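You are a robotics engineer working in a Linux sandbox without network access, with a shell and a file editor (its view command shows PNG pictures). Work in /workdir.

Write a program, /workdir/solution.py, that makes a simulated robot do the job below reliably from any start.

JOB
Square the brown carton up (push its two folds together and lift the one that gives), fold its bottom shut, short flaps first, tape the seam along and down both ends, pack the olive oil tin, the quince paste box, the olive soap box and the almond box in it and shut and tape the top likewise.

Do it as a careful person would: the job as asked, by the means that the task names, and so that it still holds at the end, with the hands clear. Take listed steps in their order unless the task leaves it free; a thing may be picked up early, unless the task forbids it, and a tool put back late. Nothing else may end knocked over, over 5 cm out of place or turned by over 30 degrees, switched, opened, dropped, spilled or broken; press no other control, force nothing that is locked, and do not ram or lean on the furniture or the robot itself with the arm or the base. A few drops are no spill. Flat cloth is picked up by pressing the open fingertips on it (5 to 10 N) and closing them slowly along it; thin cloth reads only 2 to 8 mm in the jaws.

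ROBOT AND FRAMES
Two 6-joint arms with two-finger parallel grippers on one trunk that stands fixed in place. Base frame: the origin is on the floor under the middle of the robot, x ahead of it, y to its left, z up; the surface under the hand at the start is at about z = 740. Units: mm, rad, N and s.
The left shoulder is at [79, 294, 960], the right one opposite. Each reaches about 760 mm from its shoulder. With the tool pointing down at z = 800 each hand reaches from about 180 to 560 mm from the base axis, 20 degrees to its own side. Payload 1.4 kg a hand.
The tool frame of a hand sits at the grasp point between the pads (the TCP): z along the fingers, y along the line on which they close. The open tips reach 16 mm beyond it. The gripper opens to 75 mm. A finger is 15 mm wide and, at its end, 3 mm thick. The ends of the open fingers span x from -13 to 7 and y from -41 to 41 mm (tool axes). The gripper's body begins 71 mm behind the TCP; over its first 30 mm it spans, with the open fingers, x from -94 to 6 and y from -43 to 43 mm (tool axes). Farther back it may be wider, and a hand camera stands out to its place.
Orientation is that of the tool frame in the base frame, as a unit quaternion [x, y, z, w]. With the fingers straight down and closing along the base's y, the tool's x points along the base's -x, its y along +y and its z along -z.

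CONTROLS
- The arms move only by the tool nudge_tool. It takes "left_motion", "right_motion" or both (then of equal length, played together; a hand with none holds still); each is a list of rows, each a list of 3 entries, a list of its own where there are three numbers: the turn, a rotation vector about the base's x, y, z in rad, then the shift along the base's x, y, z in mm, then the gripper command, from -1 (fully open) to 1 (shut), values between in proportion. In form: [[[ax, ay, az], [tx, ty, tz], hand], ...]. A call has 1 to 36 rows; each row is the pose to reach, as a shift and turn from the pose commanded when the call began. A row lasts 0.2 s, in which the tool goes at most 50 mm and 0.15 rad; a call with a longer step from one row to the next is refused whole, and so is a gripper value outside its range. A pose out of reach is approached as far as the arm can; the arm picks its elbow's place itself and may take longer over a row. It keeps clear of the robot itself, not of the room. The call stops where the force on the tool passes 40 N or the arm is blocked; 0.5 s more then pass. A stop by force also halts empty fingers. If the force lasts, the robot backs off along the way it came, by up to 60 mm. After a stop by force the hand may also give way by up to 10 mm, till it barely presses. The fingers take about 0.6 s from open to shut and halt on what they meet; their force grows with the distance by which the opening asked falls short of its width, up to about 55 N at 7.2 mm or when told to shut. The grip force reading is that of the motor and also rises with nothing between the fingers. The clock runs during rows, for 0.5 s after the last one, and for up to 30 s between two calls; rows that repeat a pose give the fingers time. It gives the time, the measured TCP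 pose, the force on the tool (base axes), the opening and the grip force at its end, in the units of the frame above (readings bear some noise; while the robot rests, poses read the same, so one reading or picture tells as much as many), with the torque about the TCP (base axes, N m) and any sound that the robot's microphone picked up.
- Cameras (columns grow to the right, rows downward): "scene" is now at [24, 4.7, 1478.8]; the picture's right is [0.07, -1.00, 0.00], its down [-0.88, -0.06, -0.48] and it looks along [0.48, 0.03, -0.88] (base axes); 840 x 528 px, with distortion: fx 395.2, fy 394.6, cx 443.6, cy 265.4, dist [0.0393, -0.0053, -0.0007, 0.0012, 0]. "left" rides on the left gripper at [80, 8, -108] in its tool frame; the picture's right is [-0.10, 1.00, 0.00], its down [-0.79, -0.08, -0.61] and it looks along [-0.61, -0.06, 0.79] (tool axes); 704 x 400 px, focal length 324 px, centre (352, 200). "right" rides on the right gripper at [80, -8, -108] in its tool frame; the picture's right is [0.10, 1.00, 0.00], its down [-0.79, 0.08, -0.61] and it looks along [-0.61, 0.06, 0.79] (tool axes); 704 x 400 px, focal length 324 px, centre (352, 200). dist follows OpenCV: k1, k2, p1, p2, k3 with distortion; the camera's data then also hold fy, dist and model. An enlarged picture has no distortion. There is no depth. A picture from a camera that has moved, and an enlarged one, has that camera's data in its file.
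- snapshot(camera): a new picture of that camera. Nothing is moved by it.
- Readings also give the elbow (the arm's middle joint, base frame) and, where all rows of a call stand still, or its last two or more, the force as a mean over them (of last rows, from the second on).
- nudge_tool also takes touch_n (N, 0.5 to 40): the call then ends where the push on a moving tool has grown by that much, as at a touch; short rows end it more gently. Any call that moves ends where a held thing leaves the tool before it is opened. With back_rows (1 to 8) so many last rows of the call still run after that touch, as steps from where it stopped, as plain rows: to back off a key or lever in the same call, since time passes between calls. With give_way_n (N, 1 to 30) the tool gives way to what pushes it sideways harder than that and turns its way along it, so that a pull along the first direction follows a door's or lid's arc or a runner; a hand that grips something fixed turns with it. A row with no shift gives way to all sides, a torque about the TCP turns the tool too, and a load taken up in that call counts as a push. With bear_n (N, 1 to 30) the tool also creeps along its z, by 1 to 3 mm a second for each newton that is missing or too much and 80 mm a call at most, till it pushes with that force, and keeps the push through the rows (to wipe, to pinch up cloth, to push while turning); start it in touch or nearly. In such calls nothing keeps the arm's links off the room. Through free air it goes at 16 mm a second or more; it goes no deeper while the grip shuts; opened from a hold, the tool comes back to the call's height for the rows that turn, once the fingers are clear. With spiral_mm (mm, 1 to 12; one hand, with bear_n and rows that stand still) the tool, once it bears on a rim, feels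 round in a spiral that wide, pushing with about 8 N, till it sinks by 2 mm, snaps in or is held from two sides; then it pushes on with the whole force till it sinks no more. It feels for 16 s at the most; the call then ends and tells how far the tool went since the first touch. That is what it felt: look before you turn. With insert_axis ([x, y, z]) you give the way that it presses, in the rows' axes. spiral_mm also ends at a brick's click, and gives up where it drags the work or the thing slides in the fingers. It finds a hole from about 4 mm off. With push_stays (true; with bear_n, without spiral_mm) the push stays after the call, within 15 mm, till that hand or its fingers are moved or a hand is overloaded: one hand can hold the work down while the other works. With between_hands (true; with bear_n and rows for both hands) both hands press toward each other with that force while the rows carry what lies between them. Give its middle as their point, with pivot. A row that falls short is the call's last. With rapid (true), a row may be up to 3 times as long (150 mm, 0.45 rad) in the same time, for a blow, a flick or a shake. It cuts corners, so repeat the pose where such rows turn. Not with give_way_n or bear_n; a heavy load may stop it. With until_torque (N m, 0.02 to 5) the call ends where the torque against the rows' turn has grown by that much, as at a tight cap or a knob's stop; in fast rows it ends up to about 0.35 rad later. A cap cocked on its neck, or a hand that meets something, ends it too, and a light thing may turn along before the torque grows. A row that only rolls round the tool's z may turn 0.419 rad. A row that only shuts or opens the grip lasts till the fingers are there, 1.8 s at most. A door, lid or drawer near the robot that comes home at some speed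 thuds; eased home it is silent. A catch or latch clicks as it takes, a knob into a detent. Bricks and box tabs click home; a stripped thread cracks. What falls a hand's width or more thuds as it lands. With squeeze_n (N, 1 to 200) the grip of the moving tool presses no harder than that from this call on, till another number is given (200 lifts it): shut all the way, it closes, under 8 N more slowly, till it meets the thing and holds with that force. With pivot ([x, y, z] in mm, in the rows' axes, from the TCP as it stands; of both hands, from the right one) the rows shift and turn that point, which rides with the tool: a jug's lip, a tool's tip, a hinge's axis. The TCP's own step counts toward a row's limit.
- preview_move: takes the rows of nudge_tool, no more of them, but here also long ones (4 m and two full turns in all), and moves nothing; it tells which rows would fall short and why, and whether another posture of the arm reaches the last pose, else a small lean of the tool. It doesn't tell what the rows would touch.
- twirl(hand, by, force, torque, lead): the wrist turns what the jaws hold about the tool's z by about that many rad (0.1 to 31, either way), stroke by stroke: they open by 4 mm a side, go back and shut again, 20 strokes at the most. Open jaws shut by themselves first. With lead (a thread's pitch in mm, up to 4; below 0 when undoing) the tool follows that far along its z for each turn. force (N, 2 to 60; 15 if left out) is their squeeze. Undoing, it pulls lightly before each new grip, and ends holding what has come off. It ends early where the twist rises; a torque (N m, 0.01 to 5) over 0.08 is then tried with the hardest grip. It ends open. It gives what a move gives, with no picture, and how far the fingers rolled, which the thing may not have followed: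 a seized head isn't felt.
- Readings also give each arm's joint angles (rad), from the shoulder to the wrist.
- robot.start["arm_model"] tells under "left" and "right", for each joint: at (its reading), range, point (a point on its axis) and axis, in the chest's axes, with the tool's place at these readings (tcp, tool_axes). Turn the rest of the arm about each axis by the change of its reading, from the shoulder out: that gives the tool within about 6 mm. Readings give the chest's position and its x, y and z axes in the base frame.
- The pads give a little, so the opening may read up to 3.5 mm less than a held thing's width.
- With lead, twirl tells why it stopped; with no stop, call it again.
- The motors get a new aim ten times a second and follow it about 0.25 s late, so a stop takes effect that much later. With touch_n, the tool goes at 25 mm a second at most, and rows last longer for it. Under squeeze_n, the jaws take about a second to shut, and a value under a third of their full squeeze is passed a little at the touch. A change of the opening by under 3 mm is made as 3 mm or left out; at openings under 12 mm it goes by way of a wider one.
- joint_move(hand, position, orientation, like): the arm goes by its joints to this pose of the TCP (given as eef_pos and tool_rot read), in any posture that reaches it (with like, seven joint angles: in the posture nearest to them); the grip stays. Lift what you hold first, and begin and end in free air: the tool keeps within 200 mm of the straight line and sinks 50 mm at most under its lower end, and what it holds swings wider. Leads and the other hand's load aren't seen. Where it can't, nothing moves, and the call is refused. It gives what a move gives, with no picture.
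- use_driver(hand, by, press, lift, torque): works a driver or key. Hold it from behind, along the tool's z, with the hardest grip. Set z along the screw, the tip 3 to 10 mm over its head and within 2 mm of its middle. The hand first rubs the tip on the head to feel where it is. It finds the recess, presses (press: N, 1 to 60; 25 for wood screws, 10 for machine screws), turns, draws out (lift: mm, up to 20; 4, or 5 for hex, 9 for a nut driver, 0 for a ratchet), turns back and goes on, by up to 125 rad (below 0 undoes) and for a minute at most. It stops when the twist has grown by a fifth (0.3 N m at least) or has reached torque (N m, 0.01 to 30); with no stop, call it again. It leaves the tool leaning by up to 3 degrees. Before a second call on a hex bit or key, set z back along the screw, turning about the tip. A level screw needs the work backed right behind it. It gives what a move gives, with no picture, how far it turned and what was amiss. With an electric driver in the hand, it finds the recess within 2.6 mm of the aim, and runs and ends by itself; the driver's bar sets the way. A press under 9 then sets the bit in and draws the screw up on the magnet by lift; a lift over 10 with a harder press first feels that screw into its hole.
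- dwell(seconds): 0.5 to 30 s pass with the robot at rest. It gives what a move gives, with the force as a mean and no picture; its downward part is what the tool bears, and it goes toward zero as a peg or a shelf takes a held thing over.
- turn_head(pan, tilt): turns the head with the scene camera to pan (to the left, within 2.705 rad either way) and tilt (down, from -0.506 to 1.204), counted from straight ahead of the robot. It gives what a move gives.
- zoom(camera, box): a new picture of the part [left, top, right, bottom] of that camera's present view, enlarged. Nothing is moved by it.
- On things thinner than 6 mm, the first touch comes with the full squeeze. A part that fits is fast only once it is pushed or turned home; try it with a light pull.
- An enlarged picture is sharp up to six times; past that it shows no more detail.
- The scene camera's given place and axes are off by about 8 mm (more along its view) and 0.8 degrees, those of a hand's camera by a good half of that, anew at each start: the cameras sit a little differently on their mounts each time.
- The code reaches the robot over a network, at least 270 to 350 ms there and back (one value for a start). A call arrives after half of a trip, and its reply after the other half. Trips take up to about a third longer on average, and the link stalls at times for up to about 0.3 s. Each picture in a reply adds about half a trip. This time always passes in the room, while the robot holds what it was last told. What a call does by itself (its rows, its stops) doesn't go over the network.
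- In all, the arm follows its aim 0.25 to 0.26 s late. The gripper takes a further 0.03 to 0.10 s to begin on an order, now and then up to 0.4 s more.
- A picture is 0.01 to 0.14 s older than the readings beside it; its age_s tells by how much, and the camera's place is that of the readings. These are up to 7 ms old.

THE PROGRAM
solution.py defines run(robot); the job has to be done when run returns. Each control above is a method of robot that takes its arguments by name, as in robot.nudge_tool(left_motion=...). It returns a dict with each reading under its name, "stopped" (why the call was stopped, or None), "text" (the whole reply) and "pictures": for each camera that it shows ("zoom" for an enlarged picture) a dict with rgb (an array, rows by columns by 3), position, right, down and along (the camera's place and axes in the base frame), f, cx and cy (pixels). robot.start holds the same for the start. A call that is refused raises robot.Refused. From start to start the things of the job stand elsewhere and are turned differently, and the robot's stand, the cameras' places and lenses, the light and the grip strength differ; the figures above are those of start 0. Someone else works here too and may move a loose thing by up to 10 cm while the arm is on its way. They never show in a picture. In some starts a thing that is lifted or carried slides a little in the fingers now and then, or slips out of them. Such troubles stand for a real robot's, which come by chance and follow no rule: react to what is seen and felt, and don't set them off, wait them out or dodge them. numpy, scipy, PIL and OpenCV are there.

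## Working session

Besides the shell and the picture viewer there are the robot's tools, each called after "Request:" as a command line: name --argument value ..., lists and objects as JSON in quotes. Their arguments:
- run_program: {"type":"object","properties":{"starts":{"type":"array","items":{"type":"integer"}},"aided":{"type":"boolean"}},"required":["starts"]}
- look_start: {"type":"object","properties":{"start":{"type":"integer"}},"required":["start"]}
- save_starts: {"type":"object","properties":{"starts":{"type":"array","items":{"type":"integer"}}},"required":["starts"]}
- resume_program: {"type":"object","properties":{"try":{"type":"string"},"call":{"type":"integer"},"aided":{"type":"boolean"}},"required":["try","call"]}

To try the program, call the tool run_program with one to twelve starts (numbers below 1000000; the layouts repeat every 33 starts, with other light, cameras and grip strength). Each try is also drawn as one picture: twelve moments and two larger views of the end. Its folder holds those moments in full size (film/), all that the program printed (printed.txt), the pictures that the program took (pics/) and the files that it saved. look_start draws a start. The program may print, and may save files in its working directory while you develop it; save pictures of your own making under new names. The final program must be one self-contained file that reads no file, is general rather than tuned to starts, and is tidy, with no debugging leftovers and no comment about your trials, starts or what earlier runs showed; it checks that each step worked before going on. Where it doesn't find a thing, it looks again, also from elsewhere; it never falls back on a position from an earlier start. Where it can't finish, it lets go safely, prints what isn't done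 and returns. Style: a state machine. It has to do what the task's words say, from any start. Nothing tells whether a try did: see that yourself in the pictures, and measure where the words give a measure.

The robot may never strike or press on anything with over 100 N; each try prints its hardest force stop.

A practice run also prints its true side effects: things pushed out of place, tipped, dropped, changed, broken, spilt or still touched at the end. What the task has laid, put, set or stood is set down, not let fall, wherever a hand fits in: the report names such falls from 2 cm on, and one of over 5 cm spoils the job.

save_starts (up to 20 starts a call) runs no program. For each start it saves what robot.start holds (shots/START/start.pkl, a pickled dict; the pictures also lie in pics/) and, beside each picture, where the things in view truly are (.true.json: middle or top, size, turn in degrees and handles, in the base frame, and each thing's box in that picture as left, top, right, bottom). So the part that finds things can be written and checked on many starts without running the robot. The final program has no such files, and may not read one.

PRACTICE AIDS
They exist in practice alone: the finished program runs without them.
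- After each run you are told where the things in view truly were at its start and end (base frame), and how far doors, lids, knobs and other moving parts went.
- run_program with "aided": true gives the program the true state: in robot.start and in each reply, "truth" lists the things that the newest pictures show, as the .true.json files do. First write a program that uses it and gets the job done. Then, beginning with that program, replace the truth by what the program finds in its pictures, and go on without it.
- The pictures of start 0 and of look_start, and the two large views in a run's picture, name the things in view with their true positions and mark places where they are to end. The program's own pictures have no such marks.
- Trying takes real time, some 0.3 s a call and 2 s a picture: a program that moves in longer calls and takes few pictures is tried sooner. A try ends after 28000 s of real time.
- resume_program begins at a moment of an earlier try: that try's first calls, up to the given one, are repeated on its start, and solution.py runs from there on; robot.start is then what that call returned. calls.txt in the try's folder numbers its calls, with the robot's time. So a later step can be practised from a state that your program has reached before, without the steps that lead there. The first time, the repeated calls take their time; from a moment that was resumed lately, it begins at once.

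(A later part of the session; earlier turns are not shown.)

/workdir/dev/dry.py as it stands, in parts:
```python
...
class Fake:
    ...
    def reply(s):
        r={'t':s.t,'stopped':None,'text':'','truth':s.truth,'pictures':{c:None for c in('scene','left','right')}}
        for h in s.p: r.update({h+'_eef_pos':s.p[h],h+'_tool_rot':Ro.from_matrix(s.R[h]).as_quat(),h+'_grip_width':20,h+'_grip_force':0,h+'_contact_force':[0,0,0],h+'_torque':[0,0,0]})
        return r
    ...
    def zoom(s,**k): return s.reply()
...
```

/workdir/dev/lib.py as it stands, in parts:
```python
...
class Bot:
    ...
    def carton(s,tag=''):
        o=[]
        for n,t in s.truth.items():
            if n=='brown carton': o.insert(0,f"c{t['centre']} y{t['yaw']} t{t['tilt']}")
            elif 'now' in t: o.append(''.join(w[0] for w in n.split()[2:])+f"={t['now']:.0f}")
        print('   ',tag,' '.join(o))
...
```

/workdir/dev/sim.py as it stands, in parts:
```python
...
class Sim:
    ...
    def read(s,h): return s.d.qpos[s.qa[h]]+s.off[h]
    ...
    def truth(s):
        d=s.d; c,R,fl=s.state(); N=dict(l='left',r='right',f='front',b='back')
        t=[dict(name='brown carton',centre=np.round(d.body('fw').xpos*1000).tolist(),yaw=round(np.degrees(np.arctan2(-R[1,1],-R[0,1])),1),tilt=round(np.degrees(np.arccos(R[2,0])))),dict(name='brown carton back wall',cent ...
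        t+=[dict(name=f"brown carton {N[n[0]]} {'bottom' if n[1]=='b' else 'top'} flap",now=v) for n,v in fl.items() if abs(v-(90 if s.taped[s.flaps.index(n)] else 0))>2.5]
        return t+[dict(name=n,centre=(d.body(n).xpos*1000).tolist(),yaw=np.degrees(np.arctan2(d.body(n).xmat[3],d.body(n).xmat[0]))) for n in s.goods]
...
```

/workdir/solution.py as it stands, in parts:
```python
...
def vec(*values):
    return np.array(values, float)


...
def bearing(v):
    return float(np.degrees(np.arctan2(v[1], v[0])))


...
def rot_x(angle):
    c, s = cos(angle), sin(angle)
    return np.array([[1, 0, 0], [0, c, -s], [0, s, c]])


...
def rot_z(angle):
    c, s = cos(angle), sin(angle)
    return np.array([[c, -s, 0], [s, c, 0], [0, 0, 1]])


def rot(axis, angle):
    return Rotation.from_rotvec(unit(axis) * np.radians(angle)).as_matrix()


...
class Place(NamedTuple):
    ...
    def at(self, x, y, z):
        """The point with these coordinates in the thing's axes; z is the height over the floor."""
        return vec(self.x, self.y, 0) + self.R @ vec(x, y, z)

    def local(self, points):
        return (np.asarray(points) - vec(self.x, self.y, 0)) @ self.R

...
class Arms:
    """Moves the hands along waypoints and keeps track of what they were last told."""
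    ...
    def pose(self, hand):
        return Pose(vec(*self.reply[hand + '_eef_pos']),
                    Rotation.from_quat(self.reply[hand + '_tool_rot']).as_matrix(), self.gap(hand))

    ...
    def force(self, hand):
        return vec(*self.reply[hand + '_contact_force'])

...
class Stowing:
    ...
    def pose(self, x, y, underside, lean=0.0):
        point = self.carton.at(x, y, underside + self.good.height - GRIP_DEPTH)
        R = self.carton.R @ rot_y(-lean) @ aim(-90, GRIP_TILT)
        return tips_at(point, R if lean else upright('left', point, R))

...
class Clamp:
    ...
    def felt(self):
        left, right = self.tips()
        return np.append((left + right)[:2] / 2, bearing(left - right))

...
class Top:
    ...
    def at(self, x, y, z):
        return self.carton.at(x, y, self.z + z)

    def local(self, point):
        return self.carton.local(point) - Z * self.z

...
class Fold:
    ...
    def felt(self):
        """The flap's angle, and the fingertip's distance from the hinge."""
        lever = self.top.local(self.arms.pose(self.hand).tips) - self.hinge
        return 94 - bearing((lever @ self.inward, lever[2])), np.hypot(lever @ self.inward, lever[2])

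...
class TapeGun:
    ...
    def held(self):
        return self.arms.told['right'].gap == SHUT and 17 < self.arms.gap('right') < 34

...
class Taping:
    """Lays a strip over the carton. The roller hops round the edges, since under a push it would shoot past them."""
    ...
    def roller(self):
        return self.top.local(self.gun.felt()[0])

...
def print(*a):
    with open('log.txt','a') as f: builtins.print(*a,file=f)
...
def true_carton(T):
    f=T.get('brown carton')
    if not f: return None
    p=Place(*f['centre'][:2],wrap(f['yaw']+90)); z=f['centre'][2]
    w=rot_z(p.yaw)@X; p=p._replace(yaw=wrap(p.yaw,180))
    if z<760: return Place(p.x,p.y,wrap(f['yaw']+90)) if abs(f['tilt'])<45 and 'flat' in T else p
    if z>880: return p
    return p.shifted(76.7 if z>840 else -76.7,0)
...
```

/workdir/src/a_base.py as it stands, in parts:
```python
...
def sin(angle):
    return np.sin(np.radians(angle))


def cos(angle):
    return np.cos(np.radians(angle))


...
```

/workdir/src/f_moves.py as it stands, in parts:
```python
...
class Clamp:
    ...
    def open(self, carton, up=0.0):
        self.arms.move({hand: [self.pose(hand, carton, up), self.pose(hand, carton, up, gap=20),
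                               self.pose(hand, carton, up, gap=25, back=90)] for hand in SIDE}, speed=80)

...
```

View /workdir/m1.png

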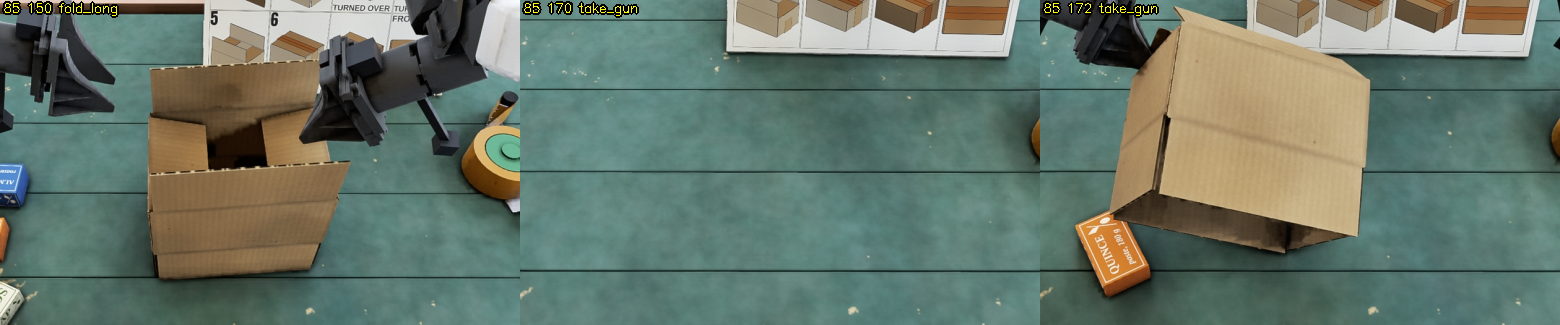

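View /workdir/runs/162_start85/film.png

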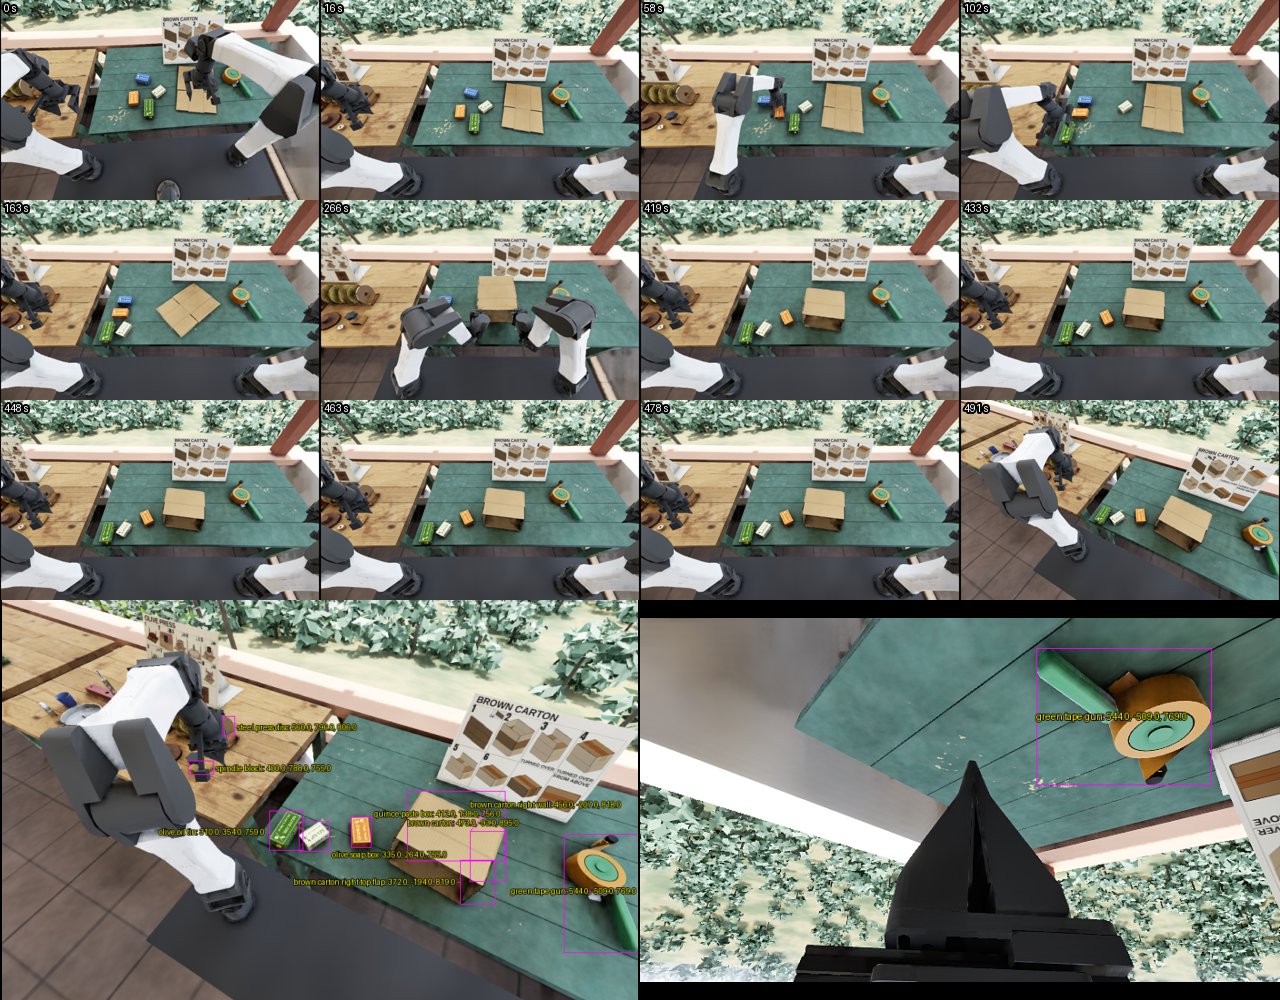

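```bash
cd /workdir; ./sh 162_start81 3 520 208 247 407 162_start84:189 224 363; cp m.png m2.png; sed -n '/146 t/,/177 t/p' runs/162_start85/log.txt | cut -c1-200; sed -n 146,172p runs/162_start85/calls.txt | tr '\n' ';'
```

```text
[146 t340] fold_long
    carton [476. -61.   5.] err [ 0.3 -2.9 -2.4] g0.92  t90 rw=87 
[168 t392] take_gun
   >> 169 heard: thud, thud
    carton [488. 455. -51.] err [ 444.2 -591.4   43.7] g0.83  t110 bbf=46 btf=3 bw=88 fbf=51 ftf=1 lbf=94 ltf=0 lw=92 rtf=0 BAD
take_gun: the carton is not between the hands
[177 t419] take_gun
146 340.3 s nudge_tool;147 346.1 s nudge_tool;148 346.4 s zoom;149 352.6 s nudge_tool;150 352.9 s zoom;151 355.1 s nudge_tool;152 358.1 s nudge_tool;153 359.7 s nudge_tool;154 364.1 s nudge_tool;155 365.5 s nudge_tool;156 370.5 s nudge_tool;157 372.7 s nudge_tool;158 374.1 s nudge_tool;159 375.5 s nudge_tool;160 376.9 s nudge_tool;161 378.3 s nudge_tool;162 379.7 s nudge_tool;163 381.1 s nudge_tool;164 382.5 s nudge_tool;165 385.7 s nudge_tool;166 388.6 s nudge_tool;167 390.2 s nudge_tool;168 391.6 s nudge_tool;169 397.4 s nudge_tool;170 397.8 s zoom;171 404.3 s nudge_tool;172 404.6 s zoom;Traceback (most recent call last):
  File "/workdir/./sh", line 13, in <module>
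    save(ims,int(sys.argv[2]))
    ~~~~^^^^^^^^^^^^^^^^^^^^^^
  File "/workdir/dev/h.py", line 14, in save
    H=max(i.shape[0] for i in ims);W=max(i.shape[1] for i in ims)
ValueError: max() iterable argument is empty
```

View /workdir/m2.png

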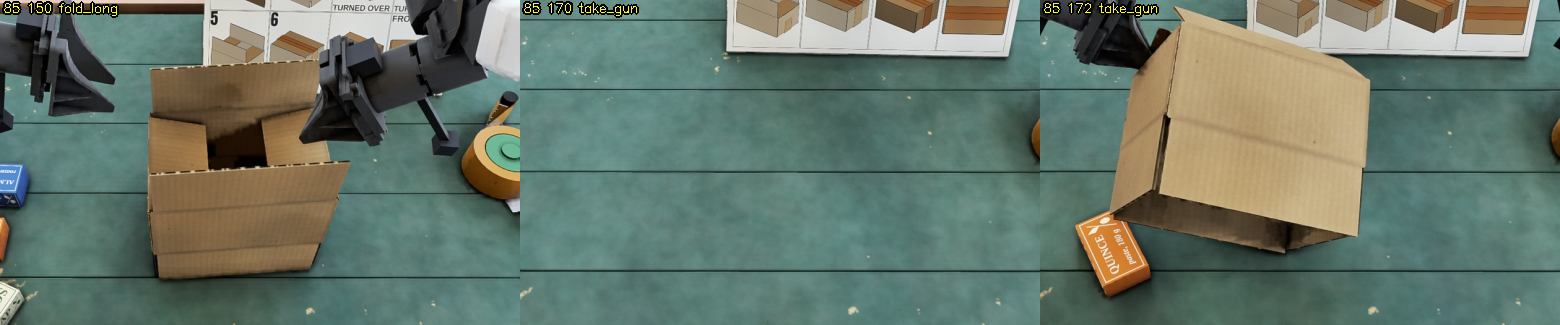

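```bash
cd /workdir; ./sh 162_start81 3 520 208-209 247-248 407-409 162_start84:189-190 224-225 363-365; cp m.png m2.png; cat dev/ftrace.py; cat dev/ttrace.py
```

```text
_am=Arms.move
def _m(s,paths,*a,**k):
    try: _am(s,paths,*a,**k)
    finally:
      if s.robot.tag in DT:
        j=s.robot.job; n=s.robot.n; s.robot.snapshot(camera='scene') if SNAP=='scene' else s.robot.zoom(camera='scene',box=j.eyes.box); T=s.robot.truth; c=true_carton(T) or j.carton
        print('  F',n,vec(*c).round(),f"t{T.get('brown carton',{}).get('tilt')}",flaps(T),*[f"{h[0].upper()} {(c.local(s.pose(h).tips)-Z*j.end.hinge).round()} lag{(s.lag(h)@c.R).round()} F{(s.force(h)@c.R).round()} g{s.gap(h)}" for h in SIDE])
Arms.move=_m
DT=('fold_long',); SNAP='zoom'
_ff=Fold.follows
def _f(s,a):
    r=_ff(s,a); print('     ',s.hand,a,vec(*s.felt()).round(),round(s.further),round(s.harder,1)); return r
Fold.follows=_f
DT=('fold_short','fold_long')
_fc=Fold.check
def _c(s,a):
    print('      check',s.hand,vec(*s.felt()).round()); _fc(s,a)
Fold.check=_c
_mv=Taping.move
def _m(s,*p,**k):
    _mv(s,*p,**k); snd=re.findall(r'\b(?:rip|snap)\b',s.arms.reply['text']); ex=''
    if s.roller()[1]>TY:
        rb=s.arms.robot; rb.zoom(camera='scene',box=rb.job.eyes.box); c=true_carton(rb.truth); g=rb.truth.get('green tape gun')
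        if c: ex=f"C {s.top.carton.local(c.at(0,0,0))[:2].round()} {c.yaw-s.top.carton.yaw:.0f} t{rb.truth['brown carton']['tilt']}"
    print('  T',s.arms.robot.n,s.roller().round(),(s.arms.force('right')@s.top.carton.R).round(),'L',(s.top.carton.local(s.arms.pose('left').tips)-Z*s.top.z).round(),(s.arms.force('left')@s.top.carton.R).round(),ex,*snd)
Taping.move=_m
TY=50
```

View /workdir/m2.png

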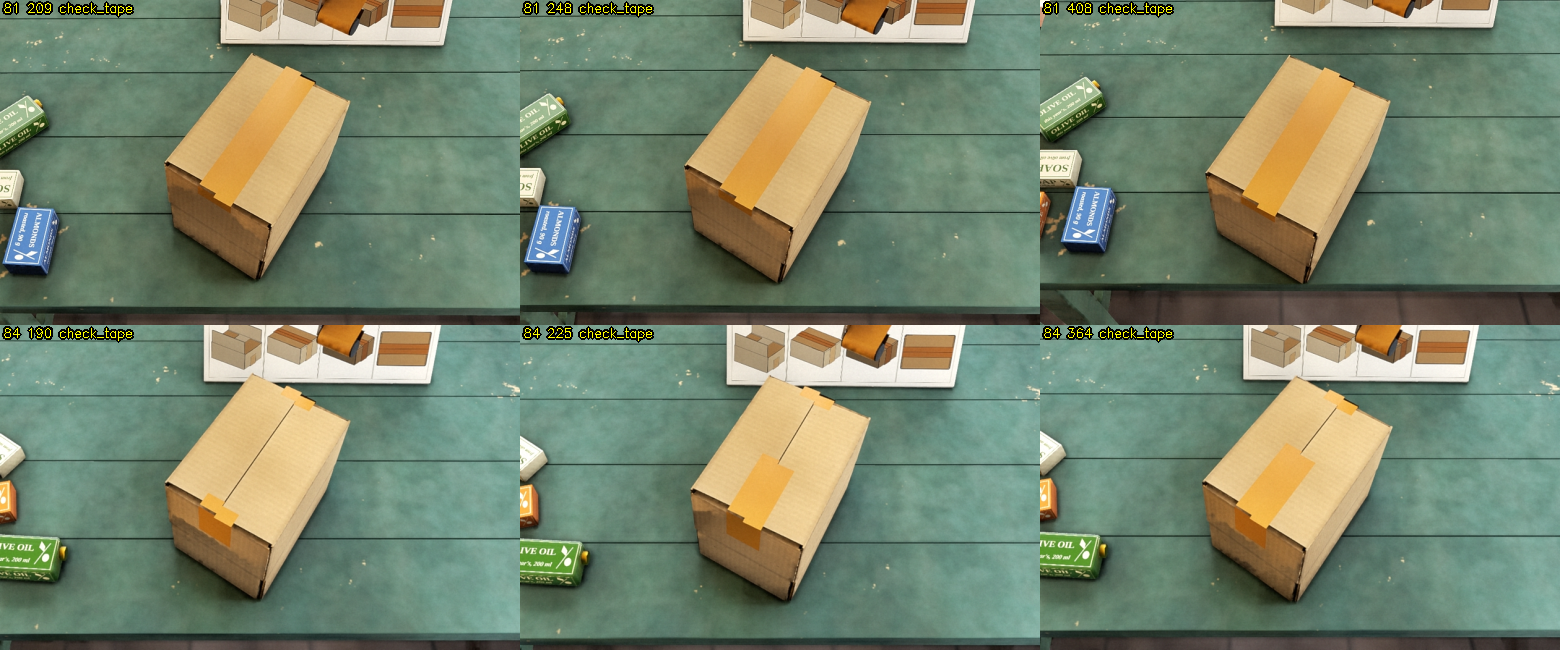

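```bash
cd /workdir; cat > dev/ttrace.py <<'E'
_am=Arms.move
def _m(s,paths,*a,**k):
    try: _am(s,paths,*a,**k)
    finally:
      rb=s.robot; j=rb.job
      if rb.tag=='tape' and j.gun.held() and getattr(j,'tp',None):
        tp=j.tp; n=rb.n; snd=re.findall(r'\b(?:rip|snap)\b',s.reply['text']); r=tp.roller(); ex=''
        if TY[0]<r[1]<TY[1]:
            rb.zoom(camera='scene',box=j.eyes.box); c=true_carton(rb.truth); g=rb.truth.get('green tape gun')
            if c: ex=f"C {tp.top.carton.local(c.at(0,0,0))[:2].round()} {c.yaw-tp.top.carton.yaw:.0f} t{rb.truth['brown carton']['tilt']}"
            if c and g:
                G=j.gun.felt()[1]; psi=bearing(G[:,2])+90; t=rot_z(psi)@X; d=vec(*g['handles'][0])-g['centre']; al=bearing((d@t,d[2]))+8.7
                G2=rot(t,90-g['tilt'])@rot_z(psi-90)@rot_x(al)@np.roll(np.eye(3),1,0); true=vec(*g['centre'])-G2@vec(137,55,0)
                ex+=f" true {(c.local(true)-Z*tp.top.z).round()} sl{al:.0f}"
        G=j.gun.felt()[1]
        print('  T',n,r.round(),f"sl{bearing((G[:,0]@tp.top.carton.R)[1:]):.0f}",(s.force('right')@tp.top.carton.R).round(),'L',(tp.top.local(s.pose('left').tips)).round(),(s.force('left')@tp.top.carton.R).round(),ex,*snd)
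Arms.move=_m
_tr=Taping.run
def _r(s):
    s.arms.robot.job.tp=s
    try: return _tr(s)
    finally: s.arms.robot.job.tp=None
Taping.run=_r
TY=(-300,300)
E
FIX=0 ./dv check_tape 162_start81 168; cat dev/ttrace.py >> solution.py
```

```text
(no output)
```

Request:
resume_program --try "162_start81" --call 168 --aided true

```text
start 81: the program ran to its end; ended at 521 s after 74 calls; force stops 0; side effects: parcel gun is still touched; picture: runs/163_start81/film.png
truly, at the start (base frame, mm): brown carton middle [499.0, -145.0, 742.0], turned -78.0 degrees; olive oil tin middle [472.0, 95.0, 759.0], turned -105.0 degrees; brown carton inside top [456.0, -154.0, 818.0], turned -78.0 degrees; quince paste box middle [337.0, 92.0, 756.0], turned -58.0 degrees; olive soap box middle [465.0, 252.0, 755.0], turned 21.0 degrees; almond box middle [669.0, 17.0, 759.0], turned 164.0 degrees; brown carton left bottom flap middle [409.0, -128.0, 748.0], turned to 0.0 degrees (shut 90.0, open 0.0); brown carton front bottom flap middle [412.0, -163.0, 742.0], turned to 0.0 degrees (shut 90.0, open 0.0); brown carton back bottom flap middle [443.0, -310.0, 751.0], turned to 0.0 degrees (shut 90.0, open 0.0); brown carton left wall middle [492.0, -110.0, 748.0], turned to 2.0 degrees (shut 90.0, open 0.0); brown carton back wall middle [530.0, -291.0, 751.0], turned to 178.0 degrees (shut 90.0, open 0.0); brown carton left top flap middle [575.0, -93.0, 748.0], turned to 0.0 degrees (shut 90.0, open 0.0); brown carton front top flap middle [586.0, -126.0, 742.0], turned to 0.0 degrees (shut 90.0, open 0.0); brown carton back top flap middle [617.0, -273.0, 751.0], turned to 0.0 degrees (shut 90.0, open 0.0); green tape gun middle [526.0, -522.0, 769.0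], turned 30.0 degrees
truly, at the end (base frame, mm): brown carton middle [378.0, -133.0, 866.0], turned -33.0 degrees; olive oil tin middle [545.0, 323.0, 759.0], turned -47.0 degrees; brown carton inside top [419.0, -68.0, 911.0], turned -33.0 degrees; quince paste box middle [335.0, 354.0, 756.0], turned -2.0 degrees; olive soap box middle [428.0, 331.0, 755.0], turned 90.0 degrees; almond box middle [340.0, 252.0, 759.0], turned 177.0 degrees; green tape gun middle [601.0, -197.0, 1122.0], turned -79.0 degrees; brown carton right bottom flap middle [485.0, -109.0, 911.0], turned to 93.6 degrees (shut 90.0, open 0.0); brown carton right wall middle [516.0, -131.0, 866.0], turned to 87.5 degrees (shut 90.0, open 0.0); brown carton back bottom flap middle [446.0, -39.0, 917.0], turned to 90.4 degrees (shut 90.0, open 0.0); brown carton front bottom flap middle [399.0, -101.0, 917.0], turned to 90.3 degrees (shut 90.0, open 0.0); brown carton back wall middle [467.0, -7.0, 866.0], turned to 92.5 degrees (shut 90.0, open 0.0); brown carton left bottom flap middle [359.0, -31.0, 910.0], turned to 94.7 degrees (shut 90.0, open 0.0); spindle block middle [400.0, 788.0, 755.0], turned -90.0 degrees; leaflet middle [845.0, -241.0, 873.0], turned -91.0 degrees; steel press disc middle [560.0, 796.0, 806.0], turned 0.0 degrees
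truly, parts that move: brown carton left bottom flap turns from 90 (shut) to 0 (open) degrees: 0 at the start, -0.7 to 163.2 on the way, 94.7 at the end; brown carton front bottom flap turns from 90 (shut) to 0 (open) degrees: 0 at the start, -1.6 to 90.4 on the way, 90.3 at the end; brown carton back bottom flap turns from 90 (shut) to 0 (open) degrees: 0 at the start, -1.7 to 90.4 on the way, 90.4 at the end; brown carton left wall turns from 90 (shut) to 0 (open) degrees: 2 at the start, 2 to 135 on the way, 87.5 at the end; brown carton back wall turns from 90 (shut) to 0 (open) degrees: 178 at the start, 45 to 178 on the way, 92.5 at the end; brown carton left top flap turns from 90 (shut) to 0 (open) degrees: 0 at the start, 0 to 1 on the way, 0.9 at the end; brown carton front top flap turns from 90 (shut) to 0 (open) degrees: 0 at the start, -0.8 to 6.4 on the way, -0.8 at the end; brown carton back top flap turns from 90 (shut) to 0 (open) degrees: 0 at the start, -0.8 to 3.1 on the way, 0.6 at the end
```

```bash
cd /workdir; grep -v '>>' runs/163*/log.txt | sed 's/  */ /g; s/\. / /g; s/\.\]/]/g'; FIX=0 ./dv check_tape 162_start84 150; cat dev/ttrace.py >> solution.py
```

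```text
[168 t0] survey
[168 t0] tape
 roller off [-10.1 -5 -0.8] slope 85 tilt 87
 roller err [-0.3 2.4 0.5] across [ 0.1 0.8 -0.9]
 carton [425 -74 57] err [ 3.4 -1.7 0.1] g0.90 [51.6] t90 bbf=48 bw=93 fbf=50 lbf=95 rbf=94 rtf=0 
 T 177 [ -13 -182 64] sl86 [-1 -0 -3] L [ 0 41 4] [-0 -2 12] C [-0 4] -0 t90 true [ -13 -188 65] sl84
 T 179 [ -12 -182 64] sl86 [ 0 0 -4] L [-5 42 1] [-0 -0 14] C [4 3] -1 t90 true [ -14 -188 65] sl84
 T 181 [ -2 -154 -42] sl88 [ 1 -2 -2] L [-5 42 1] [-0 -0 14] C [4 3] -1 t90 true [ -3 -159 -42] sl86
 T 183 [ -4 -140 -55] sl89 [ 2 -5 -3] L [-5 42 1] [-1 1 15] C [4 3] -1 t90 true [ -5 -146 -55] sl87
 T 185 [ -2 -141 -52] sl89 [-0 1 -6] L [-5 42 1] [-2 -0 15] C [4 3] -1 t90 true [ -4 -147 -52] sl87
 T 187 [ -1 -120 -47] sl90 [ 0 -4 -4] L [-5 40 2] [-0 3 14] C [4 3] -1 t90 true [ -3 -129 -46] sl87
 T 189 [ -1 -120 -56] sl90 [ 2 -9 -3] L [-5 40 2] [-1 3 15] C [4 3] -1 t90 true [ -5 -126 -52] sl87
 T 191 [ -2 -120 -27] sl90 [-0 -6 -6] L [-5 40 2] [-0 3 15] C [4 3] -1 t90 true [ -5 -128 -24] sl87 rip
 T 193 [ -1 -121 -4] sl90 [-1 -4 -6] L [-5 40 2] [-1 3 15] C [4 3] -1 t90 true [ -5 -130 -1] sl87 rip
 T 195 [ -2 -130 24] sl88 [ 0 -0 -5] L [-5 42 1] [-2 1 15] C [4 3] -1 t90 true [ -5 -131 28] sl86
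 T 197 [ -2 -98 26] sl85 [ 2 -3 -3] L [-5 42 1] [-1 1 13] C [4 3] -1 t90 true [ -7 -101 29] sl83
 T 199 [ -2 -98 27] sl85 [-0 0 -6] L [-5 42 1] [-1 0 14] C [4 3] -1 t90 true [ -7 -101 30] sl83
 T 201 [ -5 -91 12] sl84 [ 1 -3 4] L [-5 42 1] [-1 0 14] C [4 3] -1 t90 true [ -8 -93 17] sl82 rip
 T 203 [ -3 -63 11] sl81 [ 1 -4 6] L [-5 42 1] [-1 -0 14] C [4 3] -1 t90 true [ -5 -68 17] sl78 rip
 T 205 [ -3 -62 10] sl81 [-0 -2 6] L [103 13 31] [-1 5 -2] C [4 3] -1 t90 true [ -7 -65 17] sl78
 T 207 [ 5 86 9] sl50 [-0 -1 6] L [103 12 31] [-1 4 -2] C [3 3] -1 t90 true [-1 83 16] sl46 rip rip rip rip
 T 209 [ 5 86 17] sl49 [-0 -1 7] L [ 75 5 -14] [ 1 -2 15] C [3 3] -1 t90 true [-1 82 16] sl46
 T 211 [ -0 128 5] sl37 [ 0 -1 -2] L [ 75 5 -14] [ 0 -1 14] C [3 3] -1 t90 true [ -6 125 1] sl33 rip
 T 213 [ -1 144 8] sl35 [-2 -2 -5] L [ 75 5 -14] [-1 -1 15] C [3 3] -1 t90 true [ -7 142 4] sl31
 T 215 [ 2 145 -7] sl35 [-0 0 -2] L [ 75 5 -14] [ 1 -1 14] C [3 3] -1 t90 true [ -6 144 -11] sl31
 T 217 [ -2 142 -12] sl35 [ 1 1 -3] L [ 75 5 -14] [ 0 -2 14] C [3 3] -1 t90 true [ -9 141 -16] sl31
 T 219 [ -7 124 -7] sl33 [ 0 6 -5] L [ 74 7 -15] [-0 -0 13] C [2 3] -1 t90 true [-12 125 -11] sl29
 T 221 [ -7 123 -7] sl33 [ 1 7 -6] L [ 74 7 -15] [ 0 -2 14] C [2 3] -1 t90 true [-12 126 -12] sl30
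 T 223 [ -7 122 -7] sl33 [ 1 9 -4] L [ 73 8 -15] [ 1 -4 13] C [2 3] -1 t90 true [-12 126 -12] sl30
 T 225 [ -8 122 -7] sl33 [ 2 10 -4] L [ 73 8 -15] [ 1 -3 13] C [2 3] -1 t90 true [-12 126 -12] sl30
 T 227 [ -8 123 -25] sl34 [-1 9 -1] L [ 73 8 -15] [-0 -2 12] C [2 3] -1 t90 true [-12 126 -30] sl31 rip
 T 229 [ -7 122 -51] sl35 [-0 8 -1] L [ 73 8 -15] [-0 -3 14] C [2 3] -1 t90 true [ -9 126 -56] sl32
 T 231 [ -5 120 -55] sl44 [ 0 9 -6] L [ 73 8 -15] [-0 -2 13] C [2 3] -1 t90 true [-11 126 -61] sl42
 T 233 [ -4 118 -56] sl50 [ 1 9 -6] L [ 73 8 -15] [ 0 -3 12] C [2 3] -0 t90 true [ -7 125 -61] sl47 snap
 T 235 [ -5 149 -56] sl50 [-2 -1 -4] L [ 72 8 -15] [ 0 -2 13] C [1 3] -0 t90 true [ -9 149 -62] sl47
 T 237 [ -4 149 -56] sl50 [-2 -1 -4] L [137 8 47] [-4 8 -3] C [ 1 11] -0 t90 true [ -9 140 -60] sl46
 T 239 [ -2 -98 103] sl85 [-1 3 -7] L [137 8 47] [-3 5 -2] C [ 1 11] -0 t90 true [ -4 -100 100] sl83
[240 t514] check_tape
 [419.8 -68.7 57 ] bbf=90 bw=92 fbf=90 lbf=95 rbf=94 rw=88
Done.
```

Request:
resume_program --try "162_start84" --call 150 --aided true

```text
start 84: the program ran to its end; ended at 485 s after 68 calls; force stops 0; side effects: parcel gun is still touched; picture: runs/164_start84/film.png
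truly, at the start (base frame, mm): brown carton middle [368.0, -74.0, 742.0], turned -62.0 degrees; olive oil tin middle [395.0, 156.0, 759.0], turned -20.0 degrees; brown carton inside top [329.0, -95.0, 818.0], turned -62.0 degrees; quince paste box middle [441.0, 341.0, 756.0], turned -77.0 degrees; olive soap box middle [638.0, 110.0, 755.0], turned 31.0 degrees; almond box middle [631.0, 262.0, 759.0], turned -4.0 degrees; brown carton left bottom flap middle [277.0, -83.0, 748.0], turned to 0.0 degrees (shut 90.0, open 0.0); brown carton front bottom flap middle [290.0, -116.0, 742.0], turned to 0.0 degrees (shut 90.0, open 0.0); brown carton left wall middle [352.0, -43.0, 748.0], turned to 2.0 degrees (shut 90.0, open 0.0); brown carton back bottom flap middle [360.0, -248.0, 751.0], turned to 0.0 degrees (shut 90.0, open 0.0); brown carton left top flap middle [427.0, -3.0, 748.0], turned to 0.0 degrees (shut 90.0, open 0.0); brown carton back wall middle [439.0, -206.0, 751.0], turned to 178.0 degrees (shut 90.0, open 0.0); brown carton front top flap middle [447.0, -32.0, 742.0], turned to 0.0 degrees (shut 90.0, open 0.0); brown carton back top flap middle [517.0, -164.0, 751.0], turned to 0.0 degrees (shut 90.0, open 0.0); green tape gun middle [523.0, -445.0, 769.0], turned 28.0 degrees
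truly, at the end (base frame, mm): brown carton middle [388.0, -141.0, 866.0], turned -32.0 degrees; olive oil tin middle [354.0, 263.0, 759.0], turned -93.0 degrees; brown carton inside top [429.0, -76.0, 911.0], turned -32.0 degrees; quince paste box middle [441.0, 341.0, 756.0], turned -77.0 degrees; olive soap box middle [546.0, 348.0, 755.0], turned 55.0 degrees; almond box middle [520.0, 448.0, 759.0], turned 17.0 degrees; green tape gun middle [617.0, -202.0, 1123.0], turned -125.0 degrees; brown carton right bottom flap middle [495.0, -115.0, 911.0], turned to 93.0 degrees (shut 90.0, open 0.0); brown carton right wall middle [527.0, -137.0, 866.0], turned to 87.4 degrees (shut 90.0, open 0.0); brown carton back bottom flap middle [455.0, -47.0, 917.0], turned to 90.4 degrees (shut 90.0, open 0.0); brown carton front bottom flap middle [408.0, -109.0, 917.0], turned to 90.4 degrees (shut 90.0, open 0.0); brown carton back wall middle [475.0, -14.0, 866.0], turned to 92.6 degrees (shut 90.0, open 0.0); brown carton left bottom flap middle [368.0, -40.0, 910.0], turned to 95.5 degrees (shut 90.0, open 0.0); leaflet middle [808.0, -210.0, 873.0], turned -91.0 degrees; brown carton left wall middle [337.0, -18.0, 866.0], turned to 87.4 degrees (shut 90.0, open 0.0); brown carton back top flap middle [475.0, -15.0, 778.0], turned to 0.9 degrees (shut 90.0, open 0.0)
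truly, parts that move: brown carton left bottom flap turns from 90 (shut) to 0 (open) degrees: 0 at the start, -1 to 164.4 on the way, 95.5 at the end; brown carton front bottom flap turns from 90 (shut) to 0 (open) degrees: 0 at the start, -4.2 to 90.5 on the way, 90.4 at the end; brown carton left wall turns from 90 (shut) to 0 (open) degrees: 2 at the start, 2 to 135 on the way, 87.4 at the end; brown carton back bottom flap turns from 90 (shut) to 0 (open) degrees: 0 at the start, -3.9 to 90.4 on the way, 90.4 at the end; brown carton left top flap turns from 90 (shut) to 0 (open) degrees: 0 at the start, 0 to 0.9 on the way, 0.9 at the end; brown carton back wall turns from 90 (shut) to 0 (open) degrees: 178 at the start, 45 to 178 on the way, 92.6 at the end; brown carton front top flap turns from 90 (shut) to 0 (open) degrees: 0 at the start, -1 to 5 on the way, -0.2 at the end; brown carton back top flap turns from 90 (shut) to 0 (open) degrees: 0 at the start, -2.2 to 2.9 on the way, 0.9 at the end
```

```bash
cd /workdir; grep -v '>>' runs/164*/log.txt | sed 's/  */ /g; s/\. / /g; s/\.\]/]/g'
```

```text
[150 t0] survey
[150 t0] tape
 roller off [-12.7 1.9 -4.4] slope 90 tilt 85
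 roller err [ 0.6 -0.6 -0.8] across [ 0.4 0.1 -0 ]
 carton [426 -77 55] err [ 2 -0.8 0.4] g0.89 [54.2] t90 bbf=46 btf=1 bw=93 fbf=52 lbf=96 lw=87 rbf=93 rtf=-0 
 T 159 [ -4 -184 70] sl85 [-2 3 -7] L [ 4 41 4] [ 0 1 13] C [-1 3] -0 t90 true [ -4 -187 71] sl87
 T 161 [ -4 -184 70] sl85 [-2 2 -6] L [-1 42 2] [-0 1 13] C [3 3] -0 t90 true [ -7 -186 72] sl88
 T 163 [ -2 -154 -42] sl88 [ 3 -5 -2] L [-1 42 2] [ 1 1 15] C [3 3] -0 t90 true [ -6 -156 -40] sl90
 T 165 [ -4 -142 -54] sl89 [ 3 -5 -2] L [-1 42 2] [-0 1 14] C [3 3] -0 t90 true [ -6 -142 -52] sl91
 T 167 [ -3 -141 -54] sl89 [ 0 -2 -6] L [-1 42 2] [-0 1 14] C [3 3] -0 t90 true [ -5 -142 -52] sl91
 T 169 [ -1 -142 -49] sl88 [ 0 0 -5] L [-1 42 2] [-1 0 14] C [3 3] -0 t90 true [ -4 -145 -47] sl91
 T 171 [ -2 -123 -44] sl89 [ 2 -5 -4] L [-1 40 3] [-0 2 14] C [3 3] -0 t90 true [ -6 -130 -42] sl91
 T 173 [ -1 -121 -50] sl90 [ 1 -7 -5] L [-1 40 3] [-1 1 15] C [3 3] -0 t90 true [ -6 -127 -46] sl92 rip
 T 175 [ -1 -121 -21] sl89 [-1 -5 -7] L [-1 40 3] [-0 2 16] C [3 3] -0 t90 true [ -6 -130 -20] sl90 rip
 T 177 [ 0 -120 2] sl90 [-1 -4 -4] L [-1 40 3] [-1 1 15] C [3 3] -0 t90 true [ -3 -128 5] sl91 rip
 T 179 [ -2 -132 28] sl87 [ 0 -1 -5] L [-1 42 2] [-1 -0 13] C [3 3] -0 t90 true [ -5 -133 30] sl89 rip
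 T 181 [ -3 -99 29] sl85 [ 3 -3 -2] L [-1 42 2] [ 0 -0 14] C [3 3] -0 t90 true [ -8 -101 30] sl87
 T 183 [ -5 -88 14] sl84 [ 0 -2 5] L [-1 42 2] [-1 -0 15] C [2 2] -0 t90 true [ -9 -91 18] sl86
 T 185 [ -3 -56 14] sl81 [ 1 -3 6] L [-2 42 2] [ 0 0 14] C [2 2] -0 t90 true [ -8 -60 18] sl83 rip
 T 187 [ -3 -56 13] sl82 [-2 -1 5] L [102 12 30] [-1 5 -0] C [1 3] -0 t90 true [ -8 -60 18] sl83
 T 189 [ 5 86 12] sl49 [ 1 -1 7] L [103 12 31] [-2 4 -0] C [1 3] -0 t90 true [-1 67 16] sl46 rip rip rip rip
 T 191 [ 5 86 17] sl49 [-1 -1 7] L [75 4 -9] [ 0 -1 16] C [1 3] -0 t90 true [-1 66 17] sl45
 T 193 [ -2 124 16] sl35 [-1 -1 -1] L [75 4 -9] [ 1 -1 16] C [0 3] -0 t90 true [ -5 109 16] sl31 rip
 T 195 [ -4 143 10] sl34 [-1 -2 -4] L [75 4 -9] [ 0 -0 15] C [0 3] -0 t90 true [ -4 130 9] sl29
 T 197 [ -1 144 -5] sl34 [-0 -0 -2] L [75 4 -9] [ 1 -2 15] C [0 3] -0 t90 true [ -4 131 -5] sl29
 T 199 [ -2 143 -7] sl34 [ 0 0 -2] L [75 4 -9] [ 1 -2 15] C [0 3] -0 t90 true [ -3 132 -9] sl30
 T 201 [ -7 127 -9] sl33 [-1 4 -4] L [75 0 -9] [-0 -2 13] C [ 1 -4] 3 t90 true [ 0 125 -10] sl29 rip
 T 203 [ -5 128 -31] sl34 [-1 6 -3] L [75 0 -9] [ 0 -2 13] C [ 1 -4] 3 t90 true [ 1 125 -33] sl30 rip
 T 205 [ -4 128 -56] sl35 [ 1 6 -1] L [75 0 -9] [-0 -1 14] C [ 1 -4] 3 t90 true [ 2 123 -56] sl30 rip
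 T 207 [ -3 128 -61] sl45 [-1 6 -6] L [75 0 -9] [-1 -1 14] C [ 1 -4] 3 t90 true [ -1 124 -65] sl41
 T 209 [ 1 127 -57] sl50 [-1 7 -5] L [75 0 -9] [ 0 -1 14] C [ 1 -4] 3 t90 true [ 2 125 -62] sl47 snap
 T 211 [ -3 150 -58] sl50 [-4 -3 -4] L [75 0 -9] [-0 -1 14] C [ 1 -4] 3 t90 true [ -4 141 -62] sl46
 T 213 [ -2 151 -58] sl50 [-1 -2 -5] L [140 1 55] [-3 8 -2] C [2 1] 3 t90 true [ -4 136 -62] sl46
 T 215 [ 0 -102 102] sl84 [-2 4 -9] L [140 1 55] [-1 4 -2] C [2 1] 3 t90 true [ -9 -97 100] sl86
[216 t478] check_tape
 [428.6 -76 58 ] bbf=90 btf=1 bw=93 fbf=90 lbf=96 lw=87 rbf=93 rw=87
Done.
```

```bash
cd /workdir; ./sh 163 4 480 210 212 214 218 220 226 228 230 232 234 236 241-243
```

```text
(no output)
```

View /workdir/m.png

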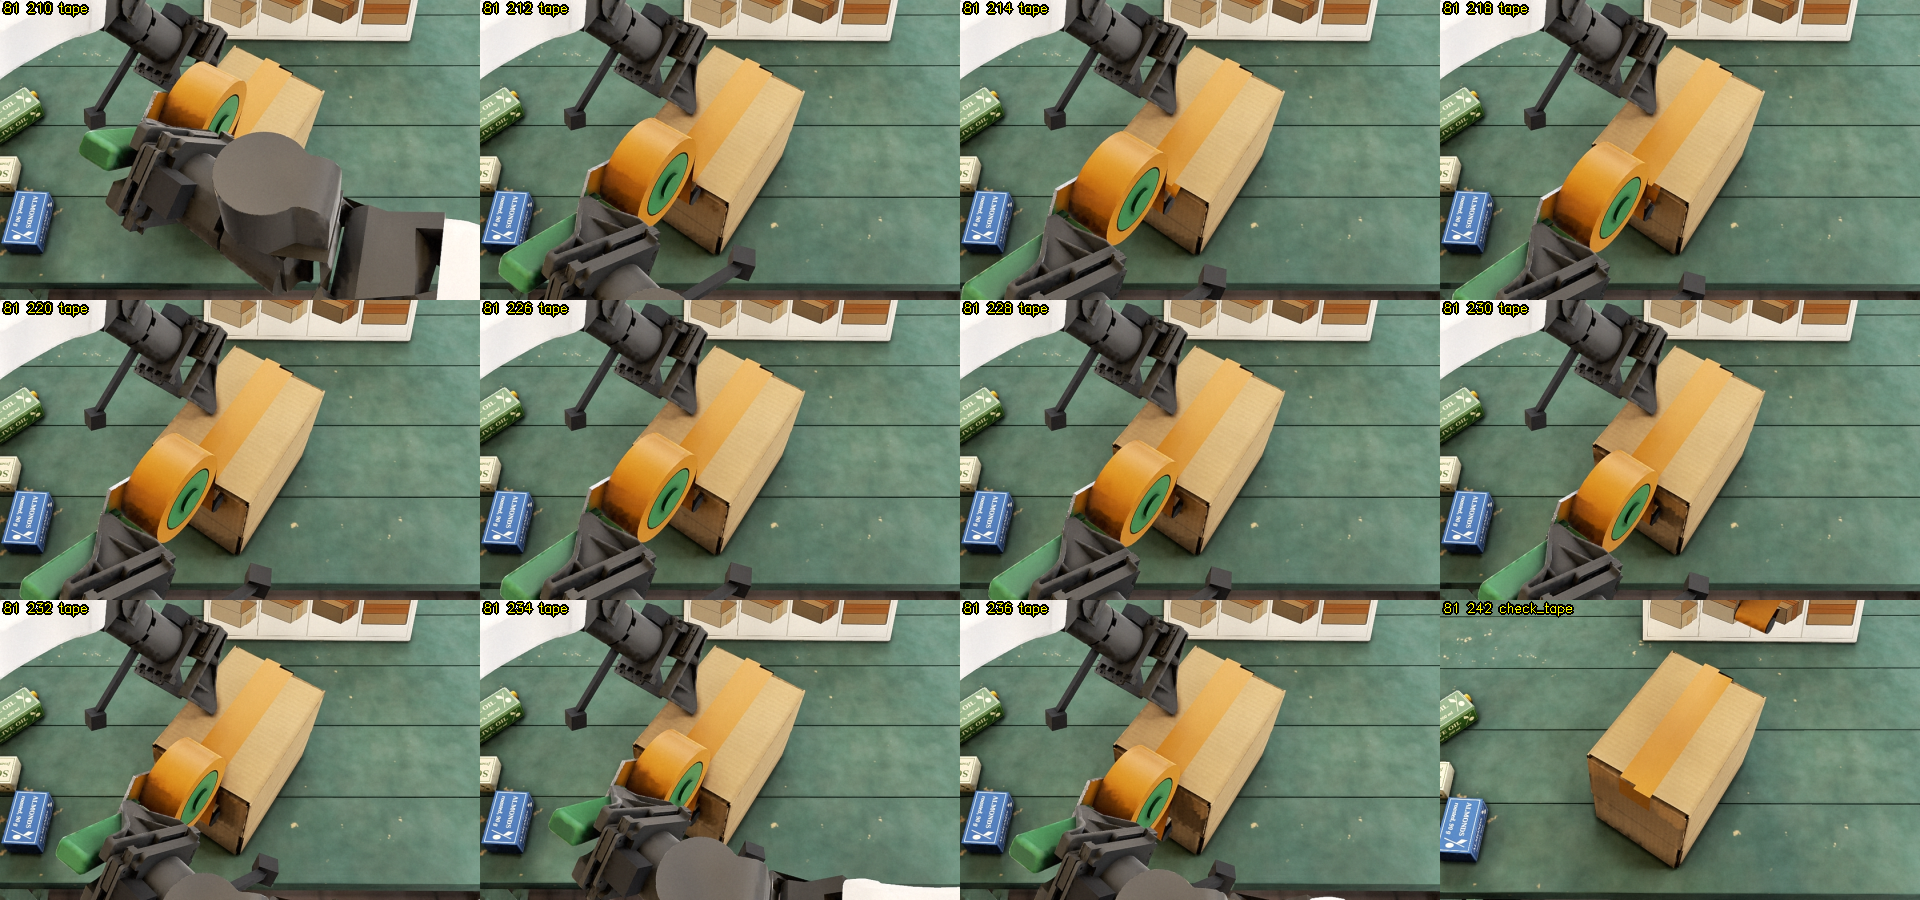

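```bash
cd /workdir; cat > /tmp/a.py <<'E'
import re,glob,numpy as np
np.set_printoptions(precision=1,suppress=True,linewidth=200)
num=lambda s:np.array([float(x) for x in re.findall(r'-?\d+\.?\d*',s)])
rows=[]
for f in sorted(glob.glob('/workdir/runs/1[56][26]_*/log.txt')):
    L=open(f).read().split('\n'); end='B'
    for i,l in enumerate(L):
        if '] pack' in l: end='T'
        if l.endswith('] tape') and 'roller off' in L[i+1] and 'roller err' in L[i+2] and 'carton' in L[i+3]:
            e=num(L[i+2])[:6]; c=num(L[i+3])[:6]; a=np.radians(c[2]); ce=np.array([c[3]*np.cos(a)+c[4]*np.sin(a),-c[3]*np.sin(a)+c[4]*np.cos(a),c[5]])
            first='take_gun' in L[i-1]
            rows.append((end,first,*e[:3],*ce,f))
for end in 'BT':
  for first in (True,False):
    A=np.array([r[2:8] for r in rows if r[0]==end and r[1]==first]); print(end,first,len(A),'roller err, carton err local: mean',A.mean(0),'sd',A.std(0))
E
python3 /tmp/a.py; for f in $(grep -l "^  T " runs/1[3-6]*/log.txt); do echo $f $(grep "^  T " $f | sed 's/.*T [0-9]* \[ *//; s/\].*//' | awk '{printf "%d@%d,%d ", $1,$2,$3}' | cut -c1-330); done | sed 's/runs.//; s/.log.txt//' | tail -14
```

```text
B True 26 roller err, carton err local: mean [-0.1  1.4 -0.4 -0.4 -2.7  0.4] sd [5.5 7.8 7.9 0.6 1.2 0.4]
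B False 18 roller err, carton err local: mean [ 1.3 -3.4 -7.   6.9 -1.3  0.5] sd [ 1.9  7.   8.1 28.9  4.   1.3]
T True 15 roller err, carton err local: mean [-2.2  2.2  2.  -1.  -2.1  0.2] sd [2.7 6.3 6.5 0.5 0.8 0.3]
T False 3 roller err, carton err local: mean [-2.6  0.3  2.4 -1.1 -1.6  0.3] sd [0.8 0.8 1.5 0.3 0.3 0.5]
154_start48 -4@-142,-54 -3@-141,-52 -3@-121,-47 -3@-121,-55 -3@-121,-27 -3@-121,0 -1@-130,27 -3@-97,28 -4@-91,13 -3@-64,12 5@86,9 -1@128,5 -3@144,9 0@145,-7 -12@118,-3 -12@118,-4 -19@109,-2 -20@108,-21 -19@109,-48 -27@91,-50 -25@90,-53 -22@92,-53 -4@149,-54
155_start48 -4@-141,-54 -4@-141,-54 0@-142,-48 -2@-121,-44 -1@-121,-51 -2@-120,-22 -2@-121,-2 -3@-129,25 -2@-97,26 -2@-98,28 -3@-92,13 -2@-62,12 3@88,9 -1@128,5 -4@144,9 -1@145,-6 -8@125,-4 -8@124,-4 -7@125,-25 -8@125,-51 -5@123,-55 -4@122,-55 -5@147,-57
158_start70 -5@-138,-54 -3@-141,-48 -4@-118,-50 -3@-120,-55 -4@-120,-25 -8@-49,2 -3@-128,27 -5@-96,26 -3@-98,32 -17@-82,-1 -7@-86,22 0@-90,40 -2@-89,35 -15@-70,-1
163_start81 -13@-182,64 -12@-182,64 -2@-154,-42 -4@-140,-55 -2@-141,-52 -1@-120,-47 -1@-120,-56 -2@-120,-27 -1@-121,-4 -2@-130,24 -2@-98,26 -2@-98,27 -5@-91,12 -3@-63,11 -3@-62,10 5@86,9 5@86,17 0@128,5 -1@144,8 2@145,-7 -2@142,-12 -7@124,-7 -7@123,-7 -7@122,-7 -8@122,-7 -8@123,-25 -7@122,-51 -5@120,-55 -4@118,-56 -5@149,-56 -4@149,-56 -2@-
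164_start84 -4@-184,70 -4@-184,70 -2@-154,-42 -4@-142,-54 -3@-141,-54 -1@-142,-49 -2@-123,-44 -1@-121,-50 -1@-121,-21 0@-120,2 -2@-132,28 -3@-99,29 -5@-88,14 -3@-56,14 -3@-56,13 5@86,12 5@86,17 -2@124,16 -4@143,10 -1@144,-5 -2@143,-7 -7@127,-9 -5@128,-31 -4@128,-56 -3@128,-61 1@127,-57 -3@150,-58 -2@151,-58 0@-102,102
```

```bash
cd /workdir; for s in 162_start84 156_start66; do grep -v "^    roller\|^    carton" runs/$s/log.txt | sed -n '/\] tape/,/turn_over/p' | sed 's/ *>> //; s/ heard://; s/ t[0-9]*\]/]/' | cut -c1-40 | tr '\n' ';' | sed 's/\[/\n[/g' | grep -v check; done; for f in runs/162*/log.txt; do echo $f $(grep -c '\] tape' $f) $(grep -c '\] check_tape' $f); done
```

```text
[150] tape;166 rip;167 rip;168 rip;174 snap;176 rip;180 rip;181 rip;182 rip;185 snap;
[190] tape;203 rip;204 rip;211 snap, rip;213 rip;216 rip;217 rip;218 rip;220 snap;
[225] tape;237 rip;238 rip;239 rip;245 snap;251 rip;252 rip;253 rip;255 snap;
[260] tape;272 rip;273 rip;274 rip;281 snap, rip, rip;283 rip;287 rip;288 rip;289 rip;291 snap;
[296] tape;
[299] lay_gun;    gun 
[ 525. -445.   34.] err 
[ 1.8 -0;
[307] take_gun;
[317] take_gun;    gun 
[ 525. -445.   34.] err 
[ 1.8  0;
[326] take_gun;
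[326] tape;342 rip;343 rip;349 snap;355 rip;356 rip;357 rip;359 snap;

[142] tape;163 rip;164 rip;167 rip;168 rip;170 rip, rip, rip, rip;172 rip;183 snap;
[188] tape;205 rip;206 rip;207 rip;211 rip;213 rip, rip, rip, rip, rip;226 snap;
[231] tape;249 rip;250 rip;251 rip;253 rip;254 rip;256 rip, rip, rip, rip, rip;269 snap;
[274] tape;292 rip;293 rip;294 rip;296 rip;297 rip;298 rip;299 rip, rip, rip, rip;302 right hand out of reach, approached ;303 the right forearm leant on something;304 the right forearm leant on something;305 the right forearm leant on something;306 the right forearm leant on something;313 snap;
[319] tape;
[326] lay_gun;    gun 
[ 493. -505.   27.] err 
[ 1.2  0;
[336] take_gun;
[348] take_gun;    gun 
[ 493. -505.   27.] err 
[ 1.2 -0;
[359] take_gun;
[359] tape;380 rip;381 rip;384 rip;385 rip;387 rip, rip, rip, rip;389 rip;393 rip;394 rip;395 rip;397 snap;
[402] lay_gun;    gun 
[ 496. -506.   26.] err 
[ 0.5 -0;
[412] turn_over;
[629] tape;645 rip;646 rip, snap, rip;647 rip;651 rip;652 rip;654 rip, rip, rip, rip;656 rip;664 rip;666 snap, rip;669 snap;
[671] tape;682 rip;683 rip, snap, rip;684 rip;688 rip;689 rip;691 rip, rip, rip, rip;693 rip;704 snap;
[709] tape;720 rip;722 snap, rip;723 rip;728 rip;729 rip;731 rip, rip, rip, rip;733 rip;744 snap;
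[749] tape;760 rip;761 rip, snap, rip;762 rip;767 rip;768 rip;770 rip, rip, rip, rip;772 rip;783 snap;
[788] lay_gun;    gun 
[ 497. -501.   26.] err 
[ 0.1 -0;Done.;
runs/162_start74/log.txt 2 2
runs/162_start75/log.txt 2 2
runs/162_start76/log.txt 2 2
runs/162_start77/log.txt 2 2
runs/162_start78/log.txt 2 2
runs/162_start79/log.txt 2 2
runs/162_start80/log.txt 3 3
runs/162_start81/log.txt 6 6
runs/162_start82/log.txt 2 2
runs/162_start83/log.txt 2 2
runs/162_start84/log.txt 6 5
runs/162_start85/log.txt 0 0
```

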